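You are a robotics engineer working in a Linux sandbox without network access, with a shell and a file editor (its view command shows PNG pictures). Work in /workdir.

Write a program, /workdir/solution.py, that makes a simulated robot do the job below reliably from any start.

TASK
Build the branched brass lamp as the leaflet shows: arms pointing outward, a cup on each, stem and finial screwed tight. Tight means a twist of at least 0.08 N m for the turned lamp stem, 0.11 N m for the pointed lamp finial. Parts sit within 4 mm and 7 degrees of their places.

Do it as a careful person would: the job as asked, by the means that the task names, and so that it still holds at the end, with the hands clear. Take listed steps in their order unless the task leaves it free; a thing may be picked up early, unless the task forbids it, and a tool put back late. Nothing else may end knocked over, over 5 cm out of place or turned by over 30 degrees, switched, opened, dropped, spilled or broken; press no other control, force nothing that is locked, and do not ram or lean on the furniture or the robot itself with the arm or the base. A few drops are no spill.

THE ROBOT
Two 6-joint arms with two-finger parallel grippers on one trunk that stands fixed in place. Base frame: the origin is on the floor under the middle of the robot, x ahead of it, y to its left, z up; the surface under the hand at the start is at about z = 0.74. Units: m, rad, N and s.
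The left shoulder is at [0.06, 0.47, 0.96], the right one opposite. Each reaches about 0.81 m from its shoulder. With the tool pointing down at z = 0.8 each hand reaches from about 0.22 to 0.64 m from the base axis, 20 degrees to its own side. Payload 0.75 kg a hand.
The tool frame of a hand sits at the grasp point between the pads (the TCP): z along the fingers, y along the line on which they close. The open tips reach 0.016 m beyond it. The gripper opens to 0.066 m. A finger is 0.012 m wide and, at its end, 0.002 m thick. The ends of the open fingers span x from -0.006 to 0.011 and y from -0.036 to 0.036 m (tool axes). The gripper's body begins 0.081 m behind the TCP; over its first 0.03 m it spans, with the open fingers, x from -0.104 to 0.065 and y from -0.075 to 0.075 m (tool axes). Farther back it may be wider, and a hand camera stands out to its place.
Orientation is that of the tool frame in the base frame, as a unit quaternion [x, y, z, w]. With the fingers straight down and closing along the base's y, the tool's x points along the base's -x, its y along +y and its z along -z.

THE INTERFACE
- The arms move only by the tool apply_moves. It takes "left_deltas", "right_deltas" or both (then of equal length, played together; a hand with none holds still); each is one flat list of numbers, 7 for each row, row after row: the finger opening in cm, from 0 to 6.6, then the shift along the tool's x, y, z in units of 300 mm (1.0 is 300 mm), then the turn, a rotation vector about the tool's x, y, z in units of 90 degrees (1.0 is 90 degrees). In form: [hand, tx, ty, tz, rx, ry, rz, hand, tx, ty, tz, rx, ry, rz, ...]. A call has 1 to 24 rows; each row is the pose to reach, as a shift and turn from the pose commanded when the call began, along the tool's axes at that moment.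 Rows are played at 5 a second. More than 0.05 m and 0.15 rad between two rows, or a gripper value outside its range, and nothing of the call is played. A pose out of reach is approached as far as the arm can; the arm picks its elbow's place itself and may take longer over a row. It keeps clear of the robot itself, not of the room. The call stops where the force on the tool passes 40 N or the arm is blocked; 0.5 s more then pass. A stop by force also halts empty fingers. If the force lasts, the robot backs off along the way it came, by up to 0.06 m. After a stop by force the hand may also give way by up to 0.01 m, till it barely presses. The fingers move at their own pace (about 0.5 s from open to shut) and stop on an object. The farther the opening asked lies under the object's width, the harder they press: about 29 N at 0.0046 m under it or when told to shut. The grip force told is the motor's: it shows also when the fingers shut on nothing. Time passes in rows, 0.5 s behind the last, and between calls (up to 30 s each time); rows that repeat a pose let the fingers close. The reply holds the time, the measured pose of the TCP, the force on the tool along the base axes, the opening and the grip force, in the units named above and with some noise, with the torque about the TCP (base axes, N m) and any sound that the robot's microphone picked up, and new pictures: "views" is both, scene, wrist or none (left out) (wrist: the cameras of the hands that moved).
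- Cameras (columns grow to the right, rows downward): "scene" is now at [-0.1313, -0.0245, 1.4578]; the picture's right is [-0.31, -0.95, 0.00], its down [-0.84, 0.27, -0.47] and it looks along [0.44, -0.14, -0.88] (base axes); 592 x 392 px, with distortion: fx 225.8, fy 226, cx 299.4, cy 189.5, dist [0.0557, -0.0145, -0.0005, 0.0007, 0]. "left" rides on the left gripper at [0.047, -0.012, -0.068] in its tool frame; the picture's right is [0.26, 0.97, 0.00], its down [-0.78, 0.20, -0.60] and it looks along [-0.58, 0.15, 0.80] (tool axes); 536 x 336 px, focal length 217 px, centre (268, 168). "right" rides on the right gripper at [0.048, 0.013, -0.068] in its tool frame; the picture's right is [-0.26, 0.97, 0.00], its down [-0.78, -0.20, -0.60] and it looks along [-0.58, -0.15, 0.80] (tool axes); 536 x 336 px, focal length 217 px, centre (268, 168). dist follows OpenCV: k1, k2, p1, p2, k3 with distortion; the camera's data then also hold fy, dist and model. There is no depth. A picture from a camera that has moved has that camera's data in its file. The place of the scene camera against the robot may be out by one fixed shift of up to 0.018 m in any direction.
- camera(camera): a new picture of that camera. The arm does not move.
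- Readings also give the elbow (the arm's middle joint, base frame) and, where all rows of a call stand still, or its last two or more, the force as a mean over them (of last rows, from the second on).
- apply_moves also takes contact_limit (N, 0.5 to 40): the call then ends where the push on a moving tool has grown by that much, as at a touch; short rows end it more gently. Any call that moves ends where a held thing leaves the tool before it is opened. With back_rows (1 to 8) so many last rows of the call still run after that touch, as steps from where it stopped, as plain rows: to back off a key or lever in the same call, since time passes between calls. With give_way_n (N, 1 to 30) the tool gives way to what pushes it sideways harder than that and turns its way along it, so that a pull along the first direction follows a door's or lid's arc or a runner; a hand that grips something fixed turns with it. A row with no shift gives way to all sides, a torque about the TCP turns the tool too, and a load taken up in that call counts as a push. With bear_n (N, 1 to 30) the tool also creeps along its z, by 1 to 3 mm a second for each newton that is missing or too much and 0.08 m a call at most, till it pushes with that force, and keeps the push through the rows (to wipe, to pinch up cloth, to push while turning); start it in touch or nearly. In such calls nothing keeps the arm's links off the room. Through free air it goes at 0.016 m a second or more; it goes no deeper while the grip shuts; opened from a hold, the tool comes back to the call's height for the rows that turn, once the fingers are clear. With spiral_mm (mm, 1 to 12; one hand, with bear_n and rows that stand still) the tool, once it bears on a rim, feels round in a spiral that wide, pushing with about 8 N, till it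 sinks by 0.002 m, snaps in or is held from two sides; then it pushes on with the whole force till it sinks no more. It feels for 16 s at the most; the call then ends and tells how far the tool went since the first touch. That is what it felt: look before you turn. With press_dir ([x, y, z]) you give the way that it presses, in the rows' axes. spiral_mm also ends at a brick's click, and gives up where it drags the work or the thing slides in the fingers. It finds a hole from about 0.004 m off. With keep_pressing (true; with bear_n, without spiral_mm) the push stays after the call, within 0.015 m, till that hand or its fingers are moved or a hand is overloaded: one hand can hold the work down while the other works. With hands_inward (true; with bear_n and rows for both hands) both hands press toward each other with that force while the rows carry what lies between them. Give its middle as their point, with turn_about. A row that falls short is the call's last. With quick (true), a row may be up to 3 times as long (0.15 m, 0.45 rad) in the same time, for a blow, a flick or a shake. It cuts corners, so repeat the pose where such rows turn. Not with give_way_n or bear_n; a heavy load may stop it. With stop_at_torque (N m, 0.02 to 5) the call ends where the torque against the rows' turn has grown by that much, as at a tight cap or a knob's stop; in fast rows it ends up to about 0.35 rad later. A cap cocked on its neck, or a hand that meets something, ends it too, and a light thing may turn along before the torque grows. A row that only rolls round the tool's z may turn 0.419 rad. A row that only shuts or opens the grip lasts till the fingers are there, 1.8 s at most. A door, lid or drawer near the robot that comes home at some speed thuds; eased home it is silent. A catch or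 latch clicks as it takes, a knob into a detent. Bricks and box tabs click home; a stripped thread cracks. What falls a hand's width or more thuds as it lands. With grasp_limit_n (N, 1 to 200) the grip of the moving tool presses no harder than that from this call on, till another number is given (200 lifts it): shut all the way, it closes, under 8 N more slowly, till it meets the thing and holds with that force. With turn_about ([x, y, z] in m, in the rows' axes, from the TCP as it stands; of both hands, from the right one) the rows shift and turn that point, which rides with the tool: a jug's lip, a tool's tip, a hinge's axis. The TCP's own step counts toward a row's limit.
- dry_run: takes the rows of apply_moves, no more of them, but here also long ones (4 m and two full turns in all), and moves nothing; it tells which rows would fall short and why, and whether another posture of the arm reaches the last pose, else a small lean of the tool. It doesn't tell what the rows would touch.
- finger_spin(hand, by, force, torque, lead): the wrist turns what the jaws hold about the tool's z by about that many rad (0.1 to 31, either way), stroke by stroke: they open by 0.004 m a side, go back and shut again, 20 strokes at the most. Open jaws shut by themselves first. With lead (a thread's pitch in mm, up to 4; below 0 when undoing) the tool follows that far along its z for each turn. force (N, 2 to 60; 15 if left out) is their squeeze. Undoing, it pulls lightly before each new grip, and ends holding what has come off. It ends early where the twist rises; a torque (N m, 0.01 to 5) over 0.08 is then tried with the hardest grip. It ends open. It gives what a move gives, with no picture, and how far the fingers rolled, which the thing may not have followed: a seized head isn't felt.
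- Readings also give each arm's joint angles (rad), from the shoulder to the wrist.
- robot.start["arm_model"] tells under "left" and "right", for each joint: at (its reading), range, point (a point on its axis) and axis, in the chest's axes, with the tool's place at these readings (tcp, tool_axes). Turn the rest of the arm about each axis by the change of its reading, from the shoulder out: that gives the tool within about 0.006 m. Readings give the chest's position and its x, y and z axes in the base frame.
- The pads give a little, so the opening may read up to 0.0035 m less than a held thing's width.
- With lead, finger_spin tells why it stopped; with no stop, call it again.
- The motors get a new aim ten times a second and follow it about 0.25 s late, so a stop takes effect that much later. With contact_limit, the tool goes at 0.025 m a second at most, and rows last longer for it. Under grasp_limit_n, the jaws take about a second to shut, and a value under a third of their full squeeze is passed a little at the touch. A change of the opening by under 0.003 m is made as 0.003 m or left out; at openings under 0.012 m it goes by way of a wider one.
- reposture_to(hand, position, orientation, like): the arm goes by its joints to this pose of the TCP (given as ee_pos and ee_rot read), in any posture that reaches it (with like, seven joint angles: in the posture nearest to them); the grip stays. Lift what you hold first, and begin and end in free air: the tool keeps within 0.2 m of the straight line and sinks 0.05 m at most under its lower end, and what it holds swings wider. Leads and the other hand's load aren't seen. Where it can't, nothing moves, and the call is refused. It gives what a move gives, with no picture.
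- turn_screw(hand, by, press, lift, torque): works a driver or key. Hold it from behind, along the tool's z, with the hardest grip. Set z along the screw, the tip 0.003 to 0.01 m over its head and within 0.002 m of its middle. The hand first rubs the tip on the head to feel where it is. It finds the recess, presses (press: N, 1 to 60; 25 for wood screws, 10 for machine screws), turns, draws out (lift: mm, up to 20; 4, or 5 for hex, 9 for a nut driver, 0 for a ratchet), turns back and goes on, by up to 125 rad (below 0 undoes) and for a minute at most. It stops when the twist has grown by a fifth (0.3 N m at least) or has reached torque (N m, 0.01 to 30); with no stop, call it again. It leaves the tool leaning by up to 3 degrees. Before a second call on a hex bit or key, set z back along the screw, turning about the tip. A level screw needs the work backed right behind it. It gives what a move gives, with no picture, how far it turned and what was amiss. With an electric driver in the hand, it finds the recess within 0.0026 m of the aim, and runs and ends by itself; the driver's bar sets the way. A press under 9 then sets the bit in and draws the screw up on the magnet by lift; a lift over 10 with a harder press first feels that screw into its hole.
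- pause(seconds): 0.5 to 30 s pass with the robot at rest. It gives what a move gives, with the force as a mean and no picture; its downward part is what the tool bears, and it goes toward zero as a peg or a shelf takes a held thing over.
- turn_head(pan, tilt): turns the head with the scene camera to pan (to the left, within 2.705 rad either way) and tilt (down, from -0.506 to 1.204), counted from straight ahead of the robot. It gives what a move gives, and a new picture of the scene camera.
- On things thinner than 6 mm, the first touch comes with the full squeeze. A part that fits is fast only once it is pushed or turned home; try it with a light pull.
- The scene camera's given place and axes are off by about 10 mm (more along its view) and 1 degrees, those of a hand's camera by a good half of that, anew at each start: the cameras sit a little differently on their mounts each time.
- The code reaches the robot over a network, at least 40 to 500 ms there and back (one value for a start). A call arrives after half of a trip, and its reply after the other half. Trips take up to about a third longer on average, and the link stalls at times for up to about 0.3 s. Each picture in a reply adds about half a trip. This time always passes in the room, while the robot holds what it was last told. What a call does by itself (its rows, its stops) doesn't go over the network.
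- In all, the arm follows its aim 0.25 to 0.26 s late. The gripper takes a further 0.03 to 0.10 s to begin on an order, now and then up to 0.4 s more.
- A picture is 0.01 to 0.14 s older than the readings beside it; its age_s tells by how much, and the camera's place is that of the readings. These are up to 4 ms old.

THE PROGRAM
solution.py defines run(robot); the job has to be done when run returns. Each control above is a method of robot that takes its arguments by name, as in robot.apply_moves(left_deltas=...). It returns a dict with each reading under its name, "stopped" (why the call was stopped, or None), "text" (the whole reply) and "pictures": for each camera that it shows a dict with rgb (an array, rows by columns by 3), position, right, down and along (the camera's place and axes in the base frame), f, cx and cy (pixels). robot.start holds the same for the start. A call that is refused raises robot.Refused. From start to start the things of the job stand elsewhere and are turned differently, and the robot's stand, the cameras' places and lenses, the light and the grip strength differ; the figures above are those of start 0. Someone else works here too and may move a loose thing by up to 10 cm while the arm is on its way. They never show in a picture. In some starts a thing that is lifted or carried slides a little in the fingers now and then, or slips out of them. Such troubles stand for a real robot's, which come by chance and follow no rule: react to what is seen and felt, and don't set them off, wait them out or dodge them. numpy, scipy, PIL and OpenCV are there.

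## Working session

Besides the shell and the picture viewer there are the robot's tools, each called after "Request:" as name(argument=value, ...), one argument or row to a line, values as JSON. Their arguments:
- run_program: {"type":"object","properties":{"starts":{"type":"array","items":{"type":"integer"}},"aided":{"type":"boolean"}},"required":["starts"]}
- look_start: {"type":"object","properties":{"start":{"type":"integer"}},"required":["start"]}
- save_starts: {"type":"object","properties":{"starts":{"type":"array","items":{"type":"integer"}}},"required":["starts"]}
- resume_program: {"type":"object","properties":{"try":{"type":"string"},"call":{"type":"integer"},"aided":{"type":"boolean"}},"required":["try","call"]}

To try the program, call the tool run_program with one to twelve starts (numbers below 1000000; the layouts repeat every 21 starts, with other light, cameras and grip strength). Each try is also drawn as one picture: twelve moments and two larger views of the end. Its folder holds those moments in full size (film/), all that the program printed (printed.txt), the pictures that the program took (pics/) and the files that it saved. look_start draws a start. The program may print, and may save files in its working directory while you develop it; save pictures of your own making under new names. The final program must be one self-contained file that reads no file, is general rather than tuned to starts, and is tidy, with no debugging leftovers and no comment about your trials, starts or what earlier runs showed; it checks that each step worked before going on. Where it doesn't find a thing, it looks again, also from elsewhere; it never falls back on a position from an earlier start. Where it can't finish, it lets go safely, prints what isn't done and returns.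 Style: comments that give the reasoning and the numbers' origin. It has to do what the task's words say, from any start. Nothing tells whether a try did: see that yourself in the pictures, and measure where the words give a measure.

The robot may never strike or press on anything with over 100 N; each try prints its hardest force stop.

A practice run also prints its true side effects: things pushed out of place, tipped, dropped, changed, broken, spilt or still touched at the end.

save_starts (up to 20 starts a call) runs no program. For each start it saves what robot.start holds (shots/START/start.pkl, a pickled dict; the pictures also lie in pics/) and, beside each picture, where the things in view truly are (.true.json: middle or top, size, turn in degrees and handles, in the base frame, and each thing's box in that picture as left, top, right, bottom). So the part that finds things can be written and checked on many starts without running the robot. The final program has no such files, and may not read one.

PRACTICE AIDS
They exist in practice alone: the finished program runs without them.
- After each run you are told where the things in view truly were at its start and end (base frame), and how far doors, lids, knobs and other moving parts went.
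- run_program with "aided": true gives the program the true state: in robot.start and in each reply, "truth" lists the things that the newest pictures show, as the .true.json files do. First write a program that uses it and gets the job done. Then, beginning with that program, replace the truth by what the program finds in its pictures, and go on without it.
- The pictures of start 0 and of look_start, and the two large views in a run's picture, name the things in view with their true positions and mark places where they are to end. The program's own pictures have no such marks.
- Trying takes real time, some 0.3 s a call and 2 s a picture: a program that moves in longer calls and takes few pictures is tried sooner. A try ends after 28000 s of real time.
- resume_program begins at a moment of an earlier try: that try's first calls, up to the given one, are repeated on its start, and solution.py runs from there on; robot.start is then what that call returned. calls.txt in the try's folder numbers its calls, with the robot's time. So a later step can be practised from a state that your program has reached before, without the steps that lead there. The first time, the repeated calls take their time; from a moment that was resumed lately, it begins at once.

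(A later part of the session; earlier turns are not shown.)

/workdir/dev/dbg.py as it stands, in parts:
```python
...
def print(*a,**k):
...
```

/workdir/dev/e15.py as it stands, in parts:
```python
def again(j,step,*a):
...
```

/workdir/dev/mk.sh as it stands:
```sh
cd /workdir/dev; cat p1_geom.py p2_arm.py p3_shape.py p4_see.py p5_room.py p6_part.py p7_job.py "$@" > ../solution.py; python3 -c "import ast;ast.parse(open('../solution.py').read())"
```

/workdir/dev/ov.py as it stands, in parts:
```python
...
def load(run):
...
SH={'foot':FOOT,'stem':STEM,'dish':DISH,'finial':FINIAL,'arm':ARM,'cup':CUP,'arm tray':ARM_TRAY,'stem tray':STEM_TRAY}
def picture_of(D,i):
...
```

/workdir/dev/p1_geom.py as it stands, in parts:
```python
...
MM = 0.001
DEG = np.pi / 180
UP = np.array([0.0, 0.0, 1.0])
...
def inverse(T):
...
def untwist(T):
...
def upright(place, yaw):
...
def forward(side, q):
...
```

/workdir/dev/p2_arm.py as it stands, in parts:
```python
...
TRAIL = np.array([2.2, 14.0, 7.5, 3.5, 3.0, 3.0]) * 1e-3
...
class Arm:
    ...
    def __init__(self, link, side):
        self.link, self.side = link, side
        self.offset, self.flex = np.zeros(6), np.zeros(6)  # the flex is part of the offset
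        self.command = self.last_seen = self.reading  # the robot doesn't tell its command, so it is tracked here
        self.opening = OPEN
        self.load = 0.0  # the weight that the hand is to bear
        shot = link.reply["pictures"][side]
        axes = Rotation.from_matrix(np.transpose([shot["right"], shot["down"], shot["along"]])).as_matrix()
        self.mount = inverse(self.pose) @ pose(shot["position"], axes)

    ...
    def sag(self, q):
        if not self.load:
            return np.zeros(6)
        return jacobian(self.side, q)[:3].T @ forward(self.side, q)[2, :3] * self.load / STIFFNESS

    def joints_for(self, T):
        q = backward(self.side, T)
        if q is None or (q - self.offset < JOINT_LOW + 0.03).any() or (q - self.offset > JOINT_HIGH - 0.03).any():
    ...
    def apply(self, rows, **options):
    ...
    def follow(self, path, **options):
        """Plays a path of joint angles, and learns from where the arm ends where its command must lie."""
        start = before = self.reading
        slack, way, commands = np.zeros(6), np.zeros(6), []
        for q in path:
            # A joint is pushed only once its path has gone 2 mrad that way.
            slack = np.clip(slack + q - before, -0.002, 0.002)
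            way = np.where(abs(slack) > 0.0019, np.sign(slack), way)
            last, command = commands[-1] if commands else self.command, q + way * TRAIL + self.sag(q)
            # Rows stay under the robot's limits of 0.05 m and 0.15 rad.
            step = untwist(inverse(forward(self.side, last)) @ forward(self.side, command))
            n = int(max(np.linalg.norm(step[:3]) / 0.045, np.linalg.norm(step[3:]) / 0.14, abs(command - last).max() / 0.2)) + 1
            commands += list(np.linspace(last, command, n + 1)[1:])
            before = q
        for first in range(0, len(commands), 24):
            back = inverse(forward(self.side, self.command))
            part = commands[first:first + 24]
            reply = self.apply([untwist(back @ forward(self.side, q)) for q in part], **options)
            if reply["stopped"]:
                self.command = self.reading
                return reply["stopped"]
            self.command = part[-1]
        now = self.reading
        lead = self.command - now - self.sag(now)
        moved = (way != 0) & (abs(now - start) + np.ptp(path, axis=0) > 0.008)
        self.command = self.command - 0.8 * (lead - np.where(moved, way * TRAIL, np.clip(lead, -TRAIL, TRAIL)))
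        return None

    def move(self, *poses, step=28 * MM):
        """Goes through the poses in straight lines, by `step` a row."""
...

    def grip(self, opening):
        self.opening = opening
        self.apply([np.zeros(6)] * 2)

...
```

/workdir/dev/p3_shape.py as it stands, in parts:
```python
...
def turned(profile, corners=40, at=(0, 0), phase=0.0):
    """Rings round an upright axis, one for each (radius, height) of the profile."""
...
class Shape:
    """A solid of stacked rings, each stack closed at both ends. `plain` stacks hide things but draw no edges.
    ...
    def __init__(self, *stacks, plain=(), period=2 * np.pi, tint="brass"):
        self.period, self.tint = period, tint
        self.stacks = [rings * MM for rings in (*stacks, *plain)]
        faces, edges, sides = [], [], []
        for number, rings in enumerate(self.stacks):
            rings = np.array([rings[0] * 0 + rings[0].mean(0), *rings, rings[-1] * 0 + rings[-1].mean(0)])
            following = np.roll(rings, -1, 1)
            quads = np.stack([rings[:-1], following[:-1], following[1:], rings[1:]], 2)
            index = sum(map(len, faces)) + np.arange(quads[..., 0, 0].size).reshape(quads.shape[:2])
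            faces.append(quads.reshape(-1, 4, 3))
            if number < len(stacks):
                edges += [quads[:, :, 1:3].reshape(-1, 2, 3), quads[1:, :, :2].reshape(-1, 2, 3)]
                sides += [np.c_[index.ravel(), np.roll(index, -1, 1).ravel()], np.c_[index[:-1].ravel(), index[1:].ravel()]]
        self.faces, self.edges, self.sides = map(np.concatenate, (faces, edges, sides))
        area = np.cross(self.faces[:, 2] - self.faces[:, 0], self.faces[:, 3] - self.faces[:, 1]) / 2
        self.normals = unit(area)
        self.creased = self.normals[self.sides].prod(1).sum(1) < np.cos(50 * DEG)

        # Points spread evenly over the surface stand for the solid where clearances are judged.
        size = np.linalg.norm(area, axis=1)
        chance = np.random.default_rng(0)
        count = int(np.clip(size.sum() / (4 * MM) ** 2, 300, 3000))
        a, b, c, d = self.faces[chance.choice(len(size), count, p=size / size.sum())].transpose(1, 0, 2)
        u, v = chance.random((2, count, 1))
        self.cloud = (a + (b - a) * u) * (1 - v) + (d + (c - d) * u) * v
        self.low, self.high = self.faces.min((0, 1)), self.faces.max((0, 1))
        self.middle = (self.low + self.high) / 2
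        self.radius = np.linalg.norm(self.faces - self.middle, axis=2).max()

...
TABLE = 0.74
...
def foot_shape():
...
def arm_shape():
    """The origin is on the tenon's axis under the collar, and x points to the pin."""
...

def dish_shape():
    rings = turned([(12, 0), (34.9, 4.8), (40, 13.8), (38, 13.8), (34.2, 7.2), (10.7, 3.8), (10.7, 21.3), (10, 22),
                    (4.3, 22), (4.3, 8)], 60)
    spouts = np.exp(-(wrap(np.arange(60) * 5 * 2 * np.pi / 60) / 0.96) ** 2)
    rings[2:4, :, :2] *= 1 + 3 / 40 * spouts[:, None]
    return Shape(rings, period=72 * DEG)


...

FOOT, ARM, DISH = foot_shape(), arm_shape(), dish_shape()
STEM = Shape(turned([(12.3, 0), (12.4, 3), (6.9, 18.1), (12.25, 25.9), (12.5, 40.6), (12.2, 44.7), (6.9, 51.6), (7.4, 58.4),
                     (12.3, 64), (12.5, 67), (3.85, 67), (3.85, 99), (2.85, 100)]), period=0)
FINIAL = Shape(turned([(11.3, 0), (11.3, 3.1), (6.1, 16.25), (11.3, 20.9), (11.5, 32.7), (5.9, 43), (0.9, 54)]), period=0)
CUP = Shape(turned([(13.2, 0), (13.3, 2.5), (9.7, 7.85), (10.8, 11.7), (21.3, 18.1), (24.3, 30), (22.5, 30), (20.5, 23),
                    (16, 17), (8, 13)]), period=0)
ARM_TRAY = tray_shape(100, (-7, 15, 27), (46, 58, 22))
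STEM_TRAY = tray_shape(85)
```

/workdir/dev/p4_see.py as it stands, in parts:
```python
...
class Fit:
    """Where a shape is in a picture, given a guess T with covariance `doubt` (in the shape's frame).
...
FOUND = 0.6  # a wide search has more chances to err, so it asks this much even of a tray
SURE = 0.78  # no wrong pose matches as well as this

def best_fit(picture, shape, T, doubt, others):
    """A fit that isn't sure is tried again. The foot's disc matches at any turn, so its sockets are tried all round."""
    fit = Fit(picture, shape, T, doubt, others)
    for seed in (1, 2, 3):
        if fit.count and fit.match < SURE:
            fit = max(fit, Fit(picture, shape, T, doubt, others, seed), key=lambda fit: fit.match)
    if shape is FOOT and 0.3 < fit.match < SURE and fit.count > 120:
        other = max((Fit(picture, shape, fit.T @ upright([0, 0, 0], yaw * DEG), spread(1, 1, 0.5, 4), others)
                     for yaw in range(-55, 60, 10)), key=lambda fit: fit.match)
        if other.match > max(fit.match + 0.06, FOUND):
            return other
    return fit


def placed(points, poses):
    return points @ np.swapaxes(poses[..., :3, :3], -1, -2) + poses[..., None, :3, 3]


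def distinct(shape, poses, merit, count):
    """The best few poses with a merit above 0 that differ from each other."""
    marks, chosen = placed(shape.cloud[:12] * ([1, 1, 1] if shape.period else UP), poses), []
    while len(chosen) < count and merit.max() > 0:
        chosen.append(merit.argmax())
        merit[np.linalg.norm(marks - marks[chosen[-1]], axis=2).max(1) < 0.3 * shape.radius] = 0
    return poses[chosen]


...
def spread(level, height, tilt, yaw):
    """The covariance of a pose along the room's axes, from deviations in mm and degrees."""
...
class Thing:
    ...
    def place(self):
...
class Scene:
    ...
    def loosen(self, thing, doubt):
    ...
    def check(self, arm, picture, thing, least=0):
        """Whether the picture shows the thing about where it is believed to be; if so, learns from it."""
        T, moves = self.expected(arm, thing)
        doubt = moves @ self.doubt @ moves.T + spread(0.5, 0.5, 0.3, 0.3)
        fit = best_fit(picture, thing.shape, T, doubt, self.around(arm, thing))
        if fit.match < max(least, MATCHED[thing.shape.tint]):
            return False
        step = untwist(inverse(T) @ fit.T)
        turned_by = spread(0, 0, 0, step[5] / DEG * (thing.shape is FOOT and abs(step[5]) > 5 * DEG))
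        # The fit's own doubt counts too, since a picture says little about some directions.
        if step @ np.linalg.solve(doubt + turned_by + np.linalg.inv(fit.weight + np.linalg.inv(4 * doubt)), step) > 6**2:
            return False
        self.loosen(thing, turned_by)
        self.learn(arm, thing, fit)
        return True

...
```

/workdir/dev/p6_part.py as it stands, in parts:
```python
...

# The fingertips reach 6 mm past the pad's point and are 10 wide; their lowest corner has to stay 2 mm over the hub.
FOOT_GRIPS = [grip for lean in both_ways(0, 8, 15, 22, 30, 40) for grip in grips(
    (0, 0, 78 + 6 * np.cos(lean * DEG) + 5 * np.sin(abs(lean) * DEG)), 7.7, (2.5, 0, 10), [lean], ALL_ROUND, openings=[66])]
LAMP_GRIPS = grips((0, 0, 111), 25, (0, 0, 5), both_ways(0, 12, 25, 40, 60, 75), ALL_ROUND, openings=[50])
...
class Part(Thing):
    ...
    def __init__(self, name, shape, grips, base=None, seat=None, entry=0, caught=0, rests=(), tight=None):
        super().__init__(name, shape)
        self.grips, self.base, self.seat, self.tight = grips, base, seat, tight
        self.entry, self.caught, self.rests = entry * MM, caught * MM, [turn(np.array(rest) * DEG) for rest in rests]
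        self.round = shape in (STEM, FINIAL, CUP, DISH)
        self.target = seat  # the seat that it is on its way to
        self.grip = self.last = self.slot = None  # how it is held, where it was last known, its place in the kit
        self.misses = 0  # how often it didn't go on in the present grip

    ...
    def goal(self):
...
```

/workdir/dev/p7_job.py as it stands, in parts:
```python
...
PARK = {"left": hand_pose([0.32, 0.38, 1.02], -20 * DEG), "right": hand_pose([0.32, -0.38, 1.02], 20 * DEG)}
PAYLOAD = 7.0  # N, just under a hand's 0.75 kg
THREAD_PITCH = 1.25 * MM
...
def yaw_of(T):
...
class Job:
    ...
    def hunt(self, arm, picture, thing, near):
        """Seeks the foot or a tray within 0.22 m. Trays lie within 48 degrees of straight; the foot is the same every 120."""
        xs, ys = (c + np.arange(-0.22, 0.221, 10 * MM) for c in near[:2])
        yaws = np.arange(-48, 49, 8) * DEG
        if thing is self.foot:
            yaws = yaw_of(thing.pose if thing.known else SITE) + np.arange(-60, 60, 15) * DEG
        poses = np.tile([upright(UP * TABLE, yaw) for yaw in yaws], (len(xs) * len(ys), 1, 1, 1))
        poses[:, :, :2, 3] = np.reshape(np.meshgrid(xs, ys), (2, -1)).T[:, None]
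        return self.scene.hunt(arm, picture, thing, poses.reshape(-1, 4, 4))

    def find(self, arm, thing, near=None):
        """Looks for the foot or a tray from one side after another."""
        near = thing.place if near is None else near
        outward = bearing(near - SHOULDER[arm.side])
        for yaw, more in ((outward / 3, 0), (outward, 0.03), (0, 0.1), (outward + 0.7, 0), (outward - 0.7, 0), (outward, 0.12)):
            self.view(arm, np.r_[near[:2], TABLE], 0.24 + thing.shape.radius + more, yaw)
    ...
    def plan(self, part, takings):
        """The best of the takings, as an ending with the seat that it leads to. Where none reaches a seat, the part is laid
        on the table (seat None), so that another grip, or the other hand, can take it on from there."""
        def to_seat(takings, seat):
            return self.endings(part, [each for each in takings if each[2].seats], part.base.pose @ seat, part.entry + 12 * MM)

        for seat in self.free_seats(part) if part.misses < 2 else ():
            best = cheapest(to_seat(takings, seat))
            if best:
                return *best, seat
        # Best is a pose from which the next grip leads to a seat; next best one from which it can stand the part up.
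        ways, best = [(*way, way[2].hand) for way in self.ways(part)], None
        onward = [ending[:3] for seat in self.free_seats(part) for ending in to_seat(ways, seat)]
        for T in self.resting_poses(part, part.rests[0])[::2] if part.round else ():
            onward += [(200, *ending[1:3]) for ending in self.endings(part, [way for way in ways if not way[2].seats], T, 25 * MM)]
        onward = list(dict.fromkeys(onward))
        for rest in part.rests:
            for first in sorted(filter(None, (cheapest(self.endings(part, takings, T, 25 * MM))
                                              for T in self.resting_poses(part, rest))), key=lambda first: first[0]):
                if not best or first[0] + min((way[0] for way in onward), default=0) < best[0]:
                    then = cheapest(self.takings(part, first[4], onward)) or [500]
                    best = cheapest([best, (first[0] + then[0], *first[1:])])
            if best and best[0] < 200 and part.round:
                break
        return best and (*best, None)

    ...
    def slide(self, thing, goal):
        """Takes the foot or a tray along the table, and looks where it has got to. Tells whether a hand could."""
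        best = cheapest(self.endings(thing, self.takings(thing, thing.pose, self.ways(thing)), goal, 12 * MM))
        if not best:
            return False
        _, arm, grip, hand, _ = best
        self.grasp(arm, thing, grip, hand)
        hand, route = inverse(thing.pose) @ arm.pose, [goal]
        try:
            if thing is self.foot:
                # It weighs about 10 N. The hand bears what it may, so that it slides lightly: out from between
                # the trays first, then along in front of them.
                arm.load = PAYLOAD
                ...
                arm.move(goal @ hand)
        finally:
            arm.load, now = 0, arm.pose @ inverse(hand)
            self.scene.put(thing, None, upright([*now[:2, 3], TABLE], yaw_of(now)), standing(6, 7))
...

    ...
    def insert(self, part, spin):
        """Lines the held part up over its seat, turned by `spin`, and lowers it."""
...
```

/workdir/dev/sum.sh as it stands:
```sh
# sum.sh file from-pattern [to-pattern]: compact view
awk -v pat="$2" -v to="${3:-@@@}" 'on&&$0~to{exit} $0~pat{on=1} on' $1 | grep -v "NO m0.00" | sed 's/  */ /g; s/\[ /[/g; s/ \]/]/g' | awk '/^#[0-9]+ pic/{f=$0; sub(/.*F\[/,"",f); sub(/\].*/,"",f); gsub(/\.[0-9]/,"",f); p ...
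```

View /workdir/view/a.png

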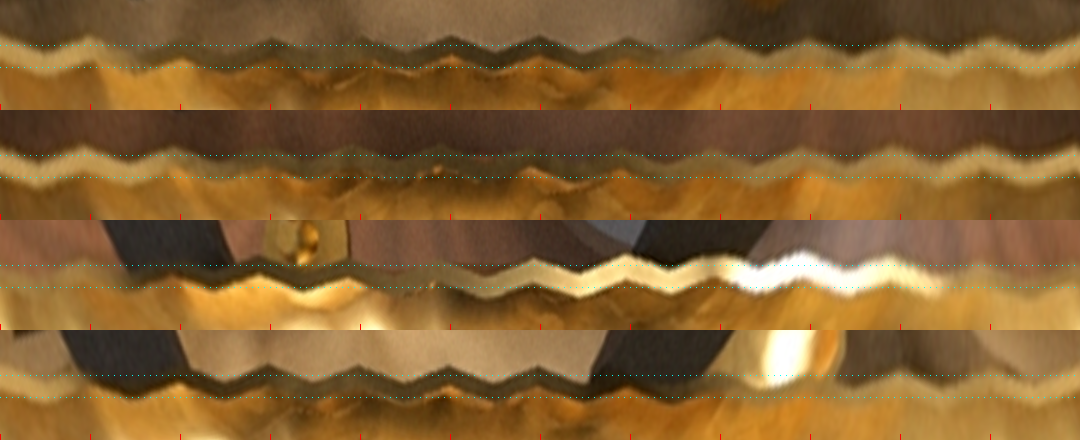

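```bash
cd /workdir/dev; python - <<'EOF'
import re
s=open('p3_shape.py').read()
s=s.replace('''CUP = Shape(turned([(13.2, 0), (13.3, 2.5), (9.7, 7.85), (10.8, 11.7), (21.3, 18.1), (24.3, 30), (22.5, 30), (20.5, 23),
                    (16, 17), (8, 13)]), period=0)
''','')
s=s.replace('''def dish_shape():''','''def cup_shape():
    """The bowl has twelve flutes."""
    rings = turned([(13.2, 0), (13.3, 2.5), (9.7, 7.85), (10.8, 11.7), (21.3, 18.1), (24.4, 30), (22.6, 30), (20.5, 23),
                    (16, 17), (8, 13)], 24)
    rings[4:8, :, :2] *= 1 + 0.025 * (-1) ** np.arange(24)[:, None]
    return Shape(rings, period=30 * DEG)


def dish_shape():''')
s=s.replace("FOOT, ARM, DISH = foot_shape(), arm_shape(), dish_shape()","FOOT, ARM, CUP, DISH = foot_shape(), arm_shape(), cup_shape(), dish_shape()")
s=s.replace('''        self.period, self.tint = period, tint
''','''        self.period, self.tint = period, tint
        self.round = period < 90 * DEG  # as good as round, for the job
''')
open('p3_shape.py','w').write(s)
s=open('p4_see.py').read()
old=s[s.index('def best_fit'):s.index('def placed')]
new='''def best_fit(picture, shape, T, doubt, others):
    """A fit that isn't sure is tried again. The foot, a cup or the dish matches fairly at any turn, so other turns are tried too."""
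    fit = Fit(picture, shape, T, doubt, others)
    for seed in (1, 2, 3):
        if fit.count and fit.match < SURE:
            fit = max(fit, Fit(picture, shape, T, doubt, others, seed), key=lambda fit: fit.match)
    if 0 < shape.period < np.pi and 0.3 < fit.match < SURE and fit.count > (50 if shape.round else 120):
        other = max((Fit(picture, shape, fit.T @ upright([0, 0, 0], yaw), spread(1, 1, 0.5, 4), others)
                     for yaw in np.arange(-shape.period / 2, shape.period / 2, 10 * DEG)), key=lambda fit: fit.match)
        if other.match > max(fit.match + 0.06, FOUND):
            return other
    return fit


'''
s=s.replace(old,new)
s=s.replace("([1, 1, 1] if shape.period else UP)","(UP if shape.round else 1)")
s=s.replace('''        turned_by = spread(0, 0, 0, step[5] / DEG * (thing.shape is FOOT and abs(step[5]) > 5 * DEG))
''','''        turned_by = spread(0, 0, 0, step[5] / DEG * (thing.shape.period < np.pi and abs(step[5]) > 4 * DEG))
''')
s=s.replace('''        self.loosen(thing, turned_by)
''','''        self.doubt[np.ix_(thing.slots, thing.slots)] += turned_by
''')
open('p4_see.py','w').write(s)
s=open('p6_part.py').read()
s=s.replace("        self.round = shape in (STEM, FINIAL, CUP, DISH)\n","").replace("self.round","self.shape.round")
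open('p6_part.py','w').write(s)
s=open('p7_job.py').read()
s=s.replace("part.round","part.shape.round")
open('p7_job.py','w').write(s)
EOF
cat lib.py | head -20; cat > t5.py <<'EOF'
from ov import *
np.set_printoptions(precision=1,suppress=True,linewidth=170)
R=[]
for run in sys.argv[1:]:
    D=load(run)
    for i,p in enumerate(D['pics']):
        its={n:(T,ok) for n,T,ok in p['items']}
        for n,(T,ok) in its.items():
            if 'cup' not in n or i%3: continue
            pic,_=picture_of(D,i)
            others=[(SH[m.rstrip(' 123')],U) for m,(U,k) in its.items() if m!=n]
            t=time.time(); f=best_fit(pic,CUP,T,spread(.7,.7,1.5,2),others)
            if f.count: d=untwist(inverse(T)@f.T)*np.repeat([1e3,1/DEG],3); R.append([f.match,*d,time.time()-t,i,f.count])
R=np.array(R); print(len(R),np.percentile(R[:,0],[0,5,25,50,75,100])*100, 'time',R[:,7].mean()); print(R[:,1:7].mean(0),R[:,1:7].std(0)); R[:,0]*=100; print(R[np.argsort(R[:,0])[:10]])
EOF
python t5.py 31:3 31:4
```

```text
import pickle,sys,time,glob,json
from mont import mont
exec(''.join(open(f'/workdir/dev/{p}.py').read() for p in('p1_geom','p2_arm','p3_shape','p4_see','p5_room','p6_part','p7_job')))
np.set_printoptions(precision=2,suppress=True,linewidth=170)
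def draw(picture,items,size=None,pad=12,mask=True,scale=1.0):
    im=np.clip(picture.soft[...,::-1],0,255).astype(np.uint8); uv=[];col=[]
    for k,(shape,T) in enumerate(items):
        o=Outline(picture,shape,T,[it for j,it in enumerate(items) if j!=k]); uv.append(o.pixels); col+=[(255,255,0) if r else (255,0,128) for r in o.rim]
    uv=np.concatenate(uv); lo=np.zeros(2,int)
    if mask: im[(cv2.dilate(picture.free.astype(np.uint8),np.ones((3,3)))>0)&~picture.free]=(0,255,0)
    if size and len(uv):
        lo=np.maximum(uv.min(0).astype(int)-pad,0); hi=uv.max(0).astype(int)+pad; im=im[lo[1]:hi[1],lo[0]:hi[0]]; scale=size/max(im.shape[:2])
    im=cv2.resize(np.ascontiguousarray(im),None,fx=scale,fy=scale,interpolation=cv2.INTER_CUBIC)
    for p,c in zip(uv,col):
        q=np.rint((p-lo+0.5)*scale-0.5).astype(int); cv2.circle(im,(q[0],q[1]),1 if scale>1.3 else 0,c,-1)
    return im
def grid(xs,ys,yaws,rest):
    x,y,a=[g.ravel() for g in np.meshgrid(xs,ys,yaws)]
    T=np.tile(np.eye(4),(len(x),1,1)); T[:,0,3],T[:,1,3]=x,y; T[:,0,0]=T[:,1,1]=np.cos(a); T[:,1,0]=np.sin(a); T[:,0,1]=-np.sin(a)
    return T@rest
46 [66.4 73.5 81.1 86.2 90.5 95.9] time 0.060729871625485626
[-0.   0.   0.1 -0.1 -0.1 -1.4] [0.4 0.4 0.4 0.7 0.9 1.7]
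[[ 66.4  -0.4   0.3   0.1   0.3   0.7   0.4   0.3 183.  190. ]
 [ 71.4  -0.3  -0.3   0.2  -1.1   0.8  -0.1   0.2 114.  156. ]
 [ 73.3   0.2  -0.5  -0.   -1.1  -0.2   0.4   0.2 129.  161. ]
 [ 73.9  -0.    0.2   0.3   0.3  -0.3  -0.5   0.2 171.  153. ]
 [ 74.    0.4  -0.4  -0.3  -0.7  -1.1  -1.1   0.2 162.  154. ]
 [ 78.1   0.7  -0.   -0.4   0.1  -1.    0.    0.  120.  146. ]
 [ 78.9   0.7   0.2   0.5  -0.3  -2.2  -0.1   0.  141.  166. ]
 [ 79.4  -0.3  -0.3  -0.1  -0.4   0.5   1.6   0.  117.   97. ]
 [ 79.4   0.    0.3   0.1   0.7  -0.2  -1.2   0.  159.  191. ]
 [ 79.9  -0.1  -0.1  -0.3  -0.1   0.1  -0.9   0.  180.  154. ]]
```

```bash
cd /workdir/dev; python - <<'EOF'
s=open('p2_arm.py').read()
s=s.replace('''        self.load = 0.0  # the weight that the hand is to bear
''','''        self.load = 0.0  # the weight that the hand is to bear while it drags something heavy
''')
s=s.replace('''        if not self.load:
            return np.zeros(6)
        return jacobian''','''        return jacobian''')
s=s.replace('''q + way * TRAIL + self.sag(q)
''','''q + way * TRAIL + (self.sag(q) if self.load else 0)
''')
s=s.replace('''        now = self.reading
        lead = self.command - now - self.sag(now)
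        moved = (way != 0) & (abs(now - start) + np.ptp(path, axis=0) > 0.008)
        self.command = self.command - 0.8 * (lead - np.where(moved, way * TRAIL, np.clip(lead, -TRAIL, TRAIL)))
        return None
''','''        if not self.load:
            lead = self.command - self.reading
            moved = (way != 0) & (abs(self.reading - start) + np.ptp(path, axis=0) > 0.008)
            self.command = self.command - 0.8 * (lead - np.where(moved, way * TRAIL, np.clip(lead, -TRAIL, TRAIL)))
        return None
''')
s=s.replace('''    def grip(self, opening):''','''    def relax(self):
        """Takes the command back to where the arm stands, so that it neither pulls nor presses."""
        self.load = 0.0
        for _ in range(2):
            back, commands = inverse(forward(self.side, self.command)), np.linspace(self.command, self.reading, 6)[1:]
            self.command = self.reading
            self.apply([untwist(back @ forward(self.side, q)) for q in commands])

    def grip(self, opening):''')
open('p2_arm.py','w').write(s)
s=open('p7_job.py').read()
old=s[s.index("            if thing is self.foot:\n                # It weighs"):s.index("        finally:\n            arm.load, now")]
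new='''            if thing is self.foot:
                # It weighs about 10 N, too much for an outstretched arm. It is drawn out from between the trays,
                # then taken along in front of them with most of its weight borne, so that it doesn't lag.
                route.insert(0, upright([goal[0, 3] - 8 * MM, thing.place[1], TABLE], yaw_of(thing.pose)))
                arm.load = PAYLOAD / 2
                arm.move(route[0] @ hand, step=6 * MM)
                arm.load = PAYLOAD
            arm.move(*[T @ hand for T in route], step=8 * MM)
            arm.move(goal @ hand)  # friction makes the soft arm lag; a second move makes up for most of that
            arm.relax()
'''
s=s.replace(old,new)
s=s.replace("PAYLOAD = 7.0  # N, just under a hand's 0.75 kg","PAYLOAD = 6.5  # N, a little under a hand's 0.75 kg")
open('p7_job.py','w').write(s)
s=open('p6_part.py').read()
s=s.replace("has to stay 2 mm over the hub","has to stay 3 mm over the hub").replace("(0, 0, 78 + 6","(0, 0, 79 + 6")
open('p6_part.py','w').write(s)
EOF
sh mk.sh dbg.py; python t4.py 3 4 | tail -8
```

```text
3 arm t:l11/0 foot:r25/22 sm:r6/6 a1:l13/0 a2:l8/0 a3:l10/0 c1:l1/0 c2:l1/0 c3:l0/0 dh:r16/0n fl:r0/0 arm t:l10/0 10s
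4 arm t:l12/0 foot:r1/0 sm:r0/0 a1:l13/0 a2:l8/0 a3:l10/0 c1:l0/0 c2:l0/0 c3:l2/0 dh:r16/0n fl:r0/0 arm t:l11/0 12s
```

Request:
run_program(
  starts=[3,4],
  aided=true,
)

```text
start 3: the program ran to its end; ended at 2117 s after 1192 calls; force stops 1, the hardest at 40 N; side effects: none; picture: runs/033_start3/film.png
truly, at the start (base frame, m): brass lamp foot middle [0.536, -0.046, 0.783], turned -106.0 degrees; curved lamp arm middle [0.573, 0.255, 0.773], turned 6.0 degrees; small lamp cup middle [0.473, 0.252, 0.76], turned -84.0 degrees; curved lamp arm middle [0.578, 0.201, 0.773], turned 6.0 degrees; small lamp cup middle [0.479, 0.191, 0.76], turned -84.0 degrees; curved lamp arm middle [0.584, 0.146, 0.773], turned 6.0 degrees; small lamp cup middle [0.486, 0.129, 0.76], turned -84.0 degrees; five-spout lamp dish middle [0.504, -0.24, 0.756], turned -92.0 degrees; turned lamp stem middle [0.606, -0.204, 0.795], turned -92.0 degrees; pointed lamp finial middle [0.603, -0.284, 0.772], turned -92.0 degrees; lamp stem tray middle [0.546, -0.241, 0.748], turned -92.0 degrees; lamp arm tray middle [0.539, 0.197, 0.753], turned -84.0 degrees; branched lamp leaflet middle [0.805, -0.04, 0.873], turned -97.0 degrees
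truly, at the end (base frame, m): brass lamp foot middle [0.26, 0.011, 0.783], turned -93.0 degrees; curved lamp arm middle [0.228, -0.038, 0.821], turned -123.0 degrees; small lamp cup middle [0.212, -0.062, 0.849], turned -31.0 degrees; curved lamp arm middle [0.233, 0.063, 0.821], turned 117.0 degrees; small lamp cup middle [0.238, 0.331, 0.758], turned -6.0 degrees; curved lamp arm middle [0.318, 0.008, 0.821], turned -3.0 degrees; small lamp cup middle [0.374, -0.032, 0.755], turned -54.0 degrees; five-spout lamp dish middle [0.26, 0.012, 0.894], turned -61.0 degrees; turned lamp stem middle [0.26, 0.011, 0.866], turned -68.0 degrees; pointed lamp finial middle [0.26, 0.011, 0.932], turned -66.0 degrees; lamp stem tray middle [0.545, -0.242, 0.748], turned -92.0 degrees; lamp arm tray middle [0.539, 0.212, 0.753], turned -82.0 degrees
#48 Trouble: the foot wasn't where it was expected
#867 Trouble: the finial is stiff 1.1 mm over its seat
#882 Trouble: the left arm was stopped: stopped in row 3 (left hand): the force on the tool passed its limit at 40 N (the readings are 
#884 Trouble: the left arm was stopped: stopped in row 6 (left hand): the held thing left the tool; the commanded pose is now the measu
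#1107 Trouble: the foot wasn't where it was expected
#1113 Trouble: the foot wasn't where it was expected
#1119 Trouble: the foot wasn't where it was expected
#1125 Trouble: the foot wasn't where it was expected
#1131 Trouble: the foot wasn't where it was expected
#1137 Trouble: the foot wasn't where it was expected
#1143 Trouble: the foot wasn't where it was expected
#1149 Trouble: the foot wasn't where it was expected
#1155 Trouble: the foot wasn't where it was expected
#1161 Trouble: the foot wasn't where it was expected
#1167 Trouble: the foot wasn't where it was expected
#1173 Trouble: the foot wasn't where it was expected
#1179 Trouble: the foot wasn't where it was expected
#1185 Trouble: the foot wasn't where it was expected
#1191 Trouble: the foot wasn't where it was expected
#1191 Given up, because the foot wasn't where it was expected.
#1192 Not fitted: stem, cup 2, cup 3, dish, finial

start 4: the program ran to its end; ended at 1203 s after 529 calls; force stops 0; side effects: none; picture: runs/033_start4/film.png
truly, at the start (base frame, m): brass lamp foot middle [0.468, -0.182, 0.783], turned -77.0 degrees; curved lamp arm middle [0.518, 0.123, 0.773], turned 4.0 degrees; small lamp cup middle [0.419, 0.122, 0.76], turned -86.0 degrees; curved lamp arm middle [0.523, 0.068, 0.773], turned 4.0 degrees; small lamp cup middle [0.423, 0.061, 0.76], turned -86.0 degrees; curved lamp arm middle [0.527, 0.014, 0.773], turned 4.0 degrees; small lamp cup middle [0.428, 0.0, 0.76], turned -86.0 degrees; five-spout lamp dish middle [0.447, -0.407, 0.756], turned -91.0 degrees; turned lamp stem middle [0.548, -0.369, 0.795], turned -91.0 degrees; pointed lamp finial middle [0.546, -0.449, 0.772], turned -91.0 degrees; lamp arm tray middle [0.483, 0.066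, 0.753], turned -86.0 degrees; lamp stem tray middle [0.489, -0.408, 0.748], turned -91.0 degrees; branched lamp leaflet middle [0.73, -0.158, 0.873], turned -86.0 degrees
truly, at the end (base frame, m): brass lamp foot middle [0.286, 0.017, 0.783], turned -90.0 degrees; curved lamp arm middle [0.257, -0.033, 0.821], turned -120.0 degrees; small lamp cup middle [0.242, -0.058, 0.849], turned -112.0 degrees; curved lamp arm middle [0.258, 0.068, 0.821], turned 120.0 degrees; small lamp cup middle [0.243, 0.094, 0.849], turned -110.0 degrees; curved lamp arm middle [0.345, 0.017, 0.821], turned 0.0 degrees; small lamp cup middle [0.409, 0.13, 0.763], turned -109.0 degrees; five-spout lamp dish middle [0.446, -0.407, 0.756], turned -91.0 degrees; turned lamp stem middle [0.286, 0.017, 0.866], turned -40.0 degrees; pointed lamp finial middle [0.545, -0.449, 0.772], turned -91.0 degrees; lamp stem tray middle [0.488, -0.408, 0.748], turned -91.0 degrees; lamp arm tray middle [0.467, 0.168, 0.753], turned -87.0 degrees; rosewood cloth box middle [0.517, 0.665, 0.768], turned -90.0 degrees
#315 Trouble: the left arm was stopped: stopped in row 4 (left hand): the held thing left the tool; the commanded pose is now the measu
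#443 Trouble: no hand can take the cup 3 as it lies
#453 Trouble: no hand can take the cup 3 as it lies
#463 Trouble: no hand can take the cup 3 as it lies
#473 Trouble: no hand can take the cup 3 as it lies
#488 Trouble: the cup 3 wasn't where it was expected
#505 Trouble: the cup 3 wasn't where it was expected
#516 Trouble: no hand can take the cup 3 as it lies
#528 Given up, because the work doesn't get on.
#529 Not fitted: cup 3, dish, finial
```

```bash
cd /workdir; sh dev/sum.sh runs/033_start3/dbg.txt "slide foot" "pick stem"; echo; grep -n "^==" runs/033_start3/dbg.txt | awk '{printf "%s %s %s%s; ", $2,$3,$4,($5~/cpu/?"":$5)}' | cut -c1-3500
```

```text
== #41 slide foot cpu8
#44 pic15 F-10, -8, -0 | foot NO m0.23 | foot NO m0.21
== #46 find foot cpu9
#48 pic16 F8, 8, 0 | foot NO m0.22
Trouble: the foot wasn't where it was expected
== #48 recover cpu10
== #48 slide foot cpu10
#51 pic17 F-10, 9, -0 | foot ok m0.82 err[0.8 -4.1 0.5] tilt 0 yaw-1
#55 pic18 F-1, 2, 2 | foot ok m0.78 err[1.1 -4.4 0.3] tilt 0 yaw-0
== #65 find foot cpu10
#67 pic19 F0, -2, -2 | foot ok m0.86 err[-0. -2. 0.5] tilt 0 yaw-0

#0 survey stemtray; #3 find foot; #9 find stemtray; #13 survey armtray; #15 find foot; #21 find armtray; #25 slide armtray; #39 find armtray; #41 slide foot; #46 find foot; #48 recover cpu10; #48 slide foot; #65 find foot; #67 pick stem; #78 deliver stem; #78 insert stem; #86 lower stem; #92 lower stem; #99 screw stem; #142 pick arm1; #153 deliver arm1; #153 insert arm1; #162 lower arm1; #172 lower arm1; #183 pick arm2; #195 deliver arm2; #195 insert arm2; #206 lower arm2; #216 lower arm2; #225 pick arm3; #234 deliver arm3; #234 insert arm3; #242 lower arm3; #252 lower arm3; #261 pick cup1; #269 deliver cup1; #269 insert cup1; #277 lower cup1; #291 lower cup1; #306 lower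 cup1; #320 lower cup1; #325 pick cup2; #335 deliver cup2; #335 insert cup2; #342 lower cup2; #352 lower cup2; #357 pick cup3; #367 deliver cup3; #367 insert cup3; #374 lower cup3; #384 lower cup3; #389 pick dish; #397 deliver dish; #397 insert dish; #407 lower dish; #424 lower dish; #443 lower dish; #453 lower dish; #471 pick finial; #481 deliver finial; #481 insert finial; #490 lower finial; #496 lower finial; #503 screw finial; #867 recover cpu69; #867 pick finial; #879 deliver finial; #879 insert finial; #881 find foot; #882 recover cpu71; #883 slide foot; #884 recover cpu72; #887 search finial; #907 confirm finial; #913 confirm finial; #927 confirm finial; #931 screw finial; #997 slide armtray; #1011 find armtray; #1013 review cpu93; #1023 search stem; #1029 confirm stem; #1035 confirm stem; #1047 confirm stem; #1053 confirm stem; #1066 confirm stem; #1072 confirm stem; #1092 confirm stem; #1099 slide foot; #1103 find foot; #1107 recover cpu142; #1107 slide foot; #1111 find foot; #1113 recover cpu145; #1113 slide foot; #1117 find foot; #1119 recover cpu147; #1119 slide foot; #1123 find foot; #1125 recover cpu150; #1125 slide foot; #1129 find foot; #1131 recover cpu152; #1131 slide foot; #1135 find foot; #1137 recover cpu155; #1137 slide foot; #1141 find foot; #1143 recover cpu157; #1143 slide foot; #1147 find foot; #1149 recover cpu160; #1149 slide foot; #1153 find foot; #1155 recover cpu163; #1155 slide foot; #1159 find foot; #1161 recover cpu165; #1161 slide foot; #1165 find foot; #1167 recover cpu168; #1167 slide foot; #1171 find foot; #1173 recover cpu170; #1173 slide foot; #1177 find foot; #1179 recover cpu173; #1179 slide foot; #1183 find foot; #1185 recover cpu175; #1185 slide foot; #1189 find foot; 
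```

```bash
cd /workdir; awk '/screw finial/{on=1} /recover cpu69/{exit} on' runs/033_start3/dbg.txt | grep -v "m0.00" | awk '/twist_felt/{printf " %.2f",$3; next} /check foot/{sub(/.*yaw/,""); printf " footyaw%s",$0; next} /check finial/{sub(/ n[0-9]+ d\[[^]]*\]/,""); printf " |%s",$0; next} /check/{next} {printf "\n%s",substr($0,1,75)}' | sed 's/  */ /g'
```

```text
== #503 screw finial cpu62
#507 pic188 r t988 at[294.5 10.3 949.5] w66.1 F[6.1, 12.0, 1.7] footyaw-1 | check finial ok m0.84 err[ 4.2 -4.9 0.1] tilt 0 SEAT[ 0.1 -0. 8.4][-0.3 -0.1]
#512 pic189 r t1001 at[294.2 8.2 947.8] w66.1 F[-1.6, -3.1, -2.9] footyaw0 | check finial ok m0.78 err[ 4.8 -4.1 -0.3] tilt 0 SEAT[ 0.2 -0.2 6.9][ 0. -0.1]
#517 pic190 r t1016 at[294.8 10.6 948.8] w66.1 F[5.5, 11.2, 1.7] footyaw-0 | check finial ok m0.90 err[ 4.9 -4. -0.4] tilt 0 SEAT[ 0.2 -0.2 6.7][ 0.1 -0.2]
#522 pic191 r t1028 at[296. 9.1 948. ] w66.1 F[4.2, 9.6, 1.6] footyaw1 | check finial ok m0.85 err[ 5.1 -4.1 0.9] tilt 0 SEAT[ 0.2 -0.3 6. ][ 0.2 -0.2]
#524 pic192 r t1032 at[295.9 9.1 948. ] w66.1 F[0.5, 1.4, 3.5] footyaw-1 | check finial ok m0.85 err[ 5.1 -4.1 0.8] tilt 0 SEAT[ 0.3 -0.4 5.9][ 0.2 -0.3]
#529 pic193 r t1044 at[296.8 8.2 941.7] w66.1 F[-3.0, -6.5, -1.4] footyaw-0 | check finial ok m0.86 err[ 5.4 -4. 1. ] tilt 0 SEAT[ 0. -0.5 5. ][ 0.3 -0.2]
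#534 pic194 r t1059 at[296.1 9.2 938.8] w66.1 F[1.5, 1.2, 1.9] footyaw-1 | check finial ok m0.87 err[ 5.3 -4. 0.7] tilt 0 SEAT[-0.1 -0.5 4.8][ 0.2 -0.2]
#537 pic195 r t1067 at[296. 9. 943.9] w66.1 F[1.4, 3.9, 3.5] footyaw-1 | check finial ok m0.85 err[ 5.2 -4.1 0.6] tilt 0 SEAT[-0. -0.6 4.7][ 0.1 -0.3]
#542 pic196 r t1080 at[296.8 8. 937.4] w66.1 F[3.1, 6.2, 2.1] footyaw0 | check finial ok m0.93 err[ 5.4 -4.1 0.8] tilt 0 SEAT[-0. -0.6 3.8][ 0.3 -0.2]
#546 pic197 r t1091 at[296.2 9.2 945. ] w66.1 F[3.3, 6.4, 2.4] footyaw0 | check finial ok m0.92 err[ 5.3 -4.1 0.6] tilt 0 SEAT[-0.1 -0.5 3.7][ 0. -0.1]
#551 pic198 r t1103 at[297.1 6.9 942. ] w66.1 F[-2.9, -3.7, -1.3] footyaw0 | check finial ok m0.86 err[ 5.5 -4.2 0.9] tilt 0 SEAT[-0.1 -0.4 3.1][ 0.2 -0.1]
#553 pic199 r t1108 at[296.4 8.3 943.8] w66.1 F[3.1, 7.1, 2.1] footyaw0 | check finial ok m0.92 err[ 5.5 -4.2 0.9] tilt 0 SEAT[-0.2 -0.5 3. ][ 0.2 -0.1]
#558 pic200 r t1120 at[296.2 6.9 941.4] w66.1 F[-3.9, -8.2, -2.4] footyaw0 | check finial ok m0.89 err[ 5.8 -4. 1.5] tilt 0 SEAT[-0.1 0. 3.4][ 0.2 -0.1]
#563 pic201 r t1135 at[297.3 8.8 947.4] w66.1 F[5.9, 10.3, 1.1] footyaw0 | check finial ok m0.77 err[ 5.8 -4. 1.4] tilt 0 SEAT[-0.1 0. 3.3][ 0.3 -0.1]
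#568 pic202 r t1150 at[296. 8.3 938.8] w66.1 F[0.9, 1.0, 0.8] footyaw0 | check finial ok m0.88 err[ 5.7 -4.1 1.3] tilt 0 SEAT[-0. 0. 3.3][ 0.3 -0.1]
#573 pic203 r t1165 at[296.5 8.9 940.9] w66.1 F[0.6, 2.4, 3.3] footyaw0 | check finial ok m0.84 err[ 5.8 -4.1 1.2] tilt 0 SEAT[ 0.1 -0. 2.9][ 0.4 -0.2]
#578 pic204 r t1178 at[296.4 8.5 936.5] w66.1 F[0.5, 2.4, 2.2] footyaw0 | check finial ok m0.90 err[ 5.8 -4. 1. ] tilt 0 SEAT[ 0.2 -0.3 1.5][ 0.5 -0.2]
#583 pic205 r t1192 at[296.8 9.5 937.6] w66.1 F[2.1, 2.9, 2.4] footyaw0 | check finial ok m0.86 err[ 5.8 -4. 1. ] tilt 0 SEAT[-0. -0.3 1.4][ 0.4 -0.1]
#588 pic206 r t1207 at[297.2 8.5 937.9] w66.1 F[1.9, 3.8, 3.4] footyaw0 | check finial ok m0.86 err[ 5.8 -4. 1. ] tilt 0 SEAT[-0.2 -0.5 1.4][ 0.4 -0.2]
#592 pic207 r t1219 at[296.8 9.6 943.7] w66.1 F[6.1, 12.5, 1.3] footyaw0 | check finial ok m0.81 err[ 5.8 -4. 0.9] tilt 0 SEAT[-0.1 -0.6 1.2][ 0.3 -0.3]
 #594 apply_moves stopped in row 7 (right hand): the torque grew by the am 0.00 0.09 0.09 0.16 0.14 0.12 0.18 0.14 0.12 0.19 0.05 0.15 0.12 0.14 0.06 0.05 0.06 0.06
 #631 apply_moves stopped in row 2 (right hand): the held thing left the t 0.02 0.05 0.02 0.03 0.05 0.05 0.08 0.09 0.11 0.09 0.10 0.15 0.14 0.09 0.11 0.12 0.11 0.11 0.03 -0.03 -0.02 0.01 0.03 -0.03 0.01 0.02 0.04 0.01 0.01 -0.01 0.01 0.00 0.04 0.06 0.06 0.01 0.06 0.09 0.05 0.08 0.07 0.10 0.11 0.05 0.12 0.10 0.05 0.10 0.09 0.10 0.07 0.08 0.10 0.11 0.05 0.07 0.11 0.06 0.09 0.10 0.10 0.07 0.07 0.07 0.10 0.10 0.09 0.05 0.07 0.00 0.04 0.00 0.06 0.04 0.02 0.04 0.03 0.06 0.04 0.04 0.03 0.03 0.04 0.06 0.05 0.07 0.05
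#807 pic208 r t1442 at[306.8 1.9 948.3] w66.1 F[0.7, -0.5, 1.1] footyaw check foot NO m0.59 n57 d[ -3.5 -10.9 0.9 -0.8 -0.4 -0.8] | check finial NO m0.73 | check finial ok m0.84 err[ 4.5 -4. -0.1] tilt 0 SEAT[ 9.7 -2.6 0.3][-0. -0.2]
#812 pic209 r t1458 at[307.5 13. 944.4] w66.1 F[5.2, 10.5, 1.9] footyaw check foot NO m0.61 n67 d[-2.9 -9.7 0.6 -0.5 0.5 2.9] | check finial ok m0.80 err[ 4.4 -3.7 0.3] tilt 0 SEAT[10.3 0.6 0.9][ 0.2 -0.3]
#817 pic210 r t1473 at[307.6 13.1 942.3] w66.1 F[5.7, 12.3, 0.9] footyaw check foot NO m0.29 n60 d[-1.8 -2.6 0.1 -0.2 0.3 1.2] | check finial ok m0.88 err[ 4.4 -3.7 0.5] tilt 0 SEAT[10.3 0.7 1. ][ 0.2 -0.3]
 #819 apply_moves stopped in row 3 (right hand): the torque grew by the am 0.17 0.17 0.19 0.17 0.21 0.19 0.15 0.19 0.14 0.19 0.19 0.24 0.28 0.25 0.19 0.18 0.13 0.11 0.19 0.25 0.24 0.26
#866 pic211 r t1523 at[307.2 12.5 941.5] w66.1 F[-2.4, -3.7, -0.2] footyaw check foot NO m0.49 n71 d[ -0.1 -10.6 0.5 -0.5 0.3 3.7] | check finial ok m0.83 err[ 4.7 -3.7 0.7] tilt 0 SEAT[10.4 0.6 1.1][ 0.3 -0.3]
Trouble: the finial is stiff 1.1 mm over its seat
```

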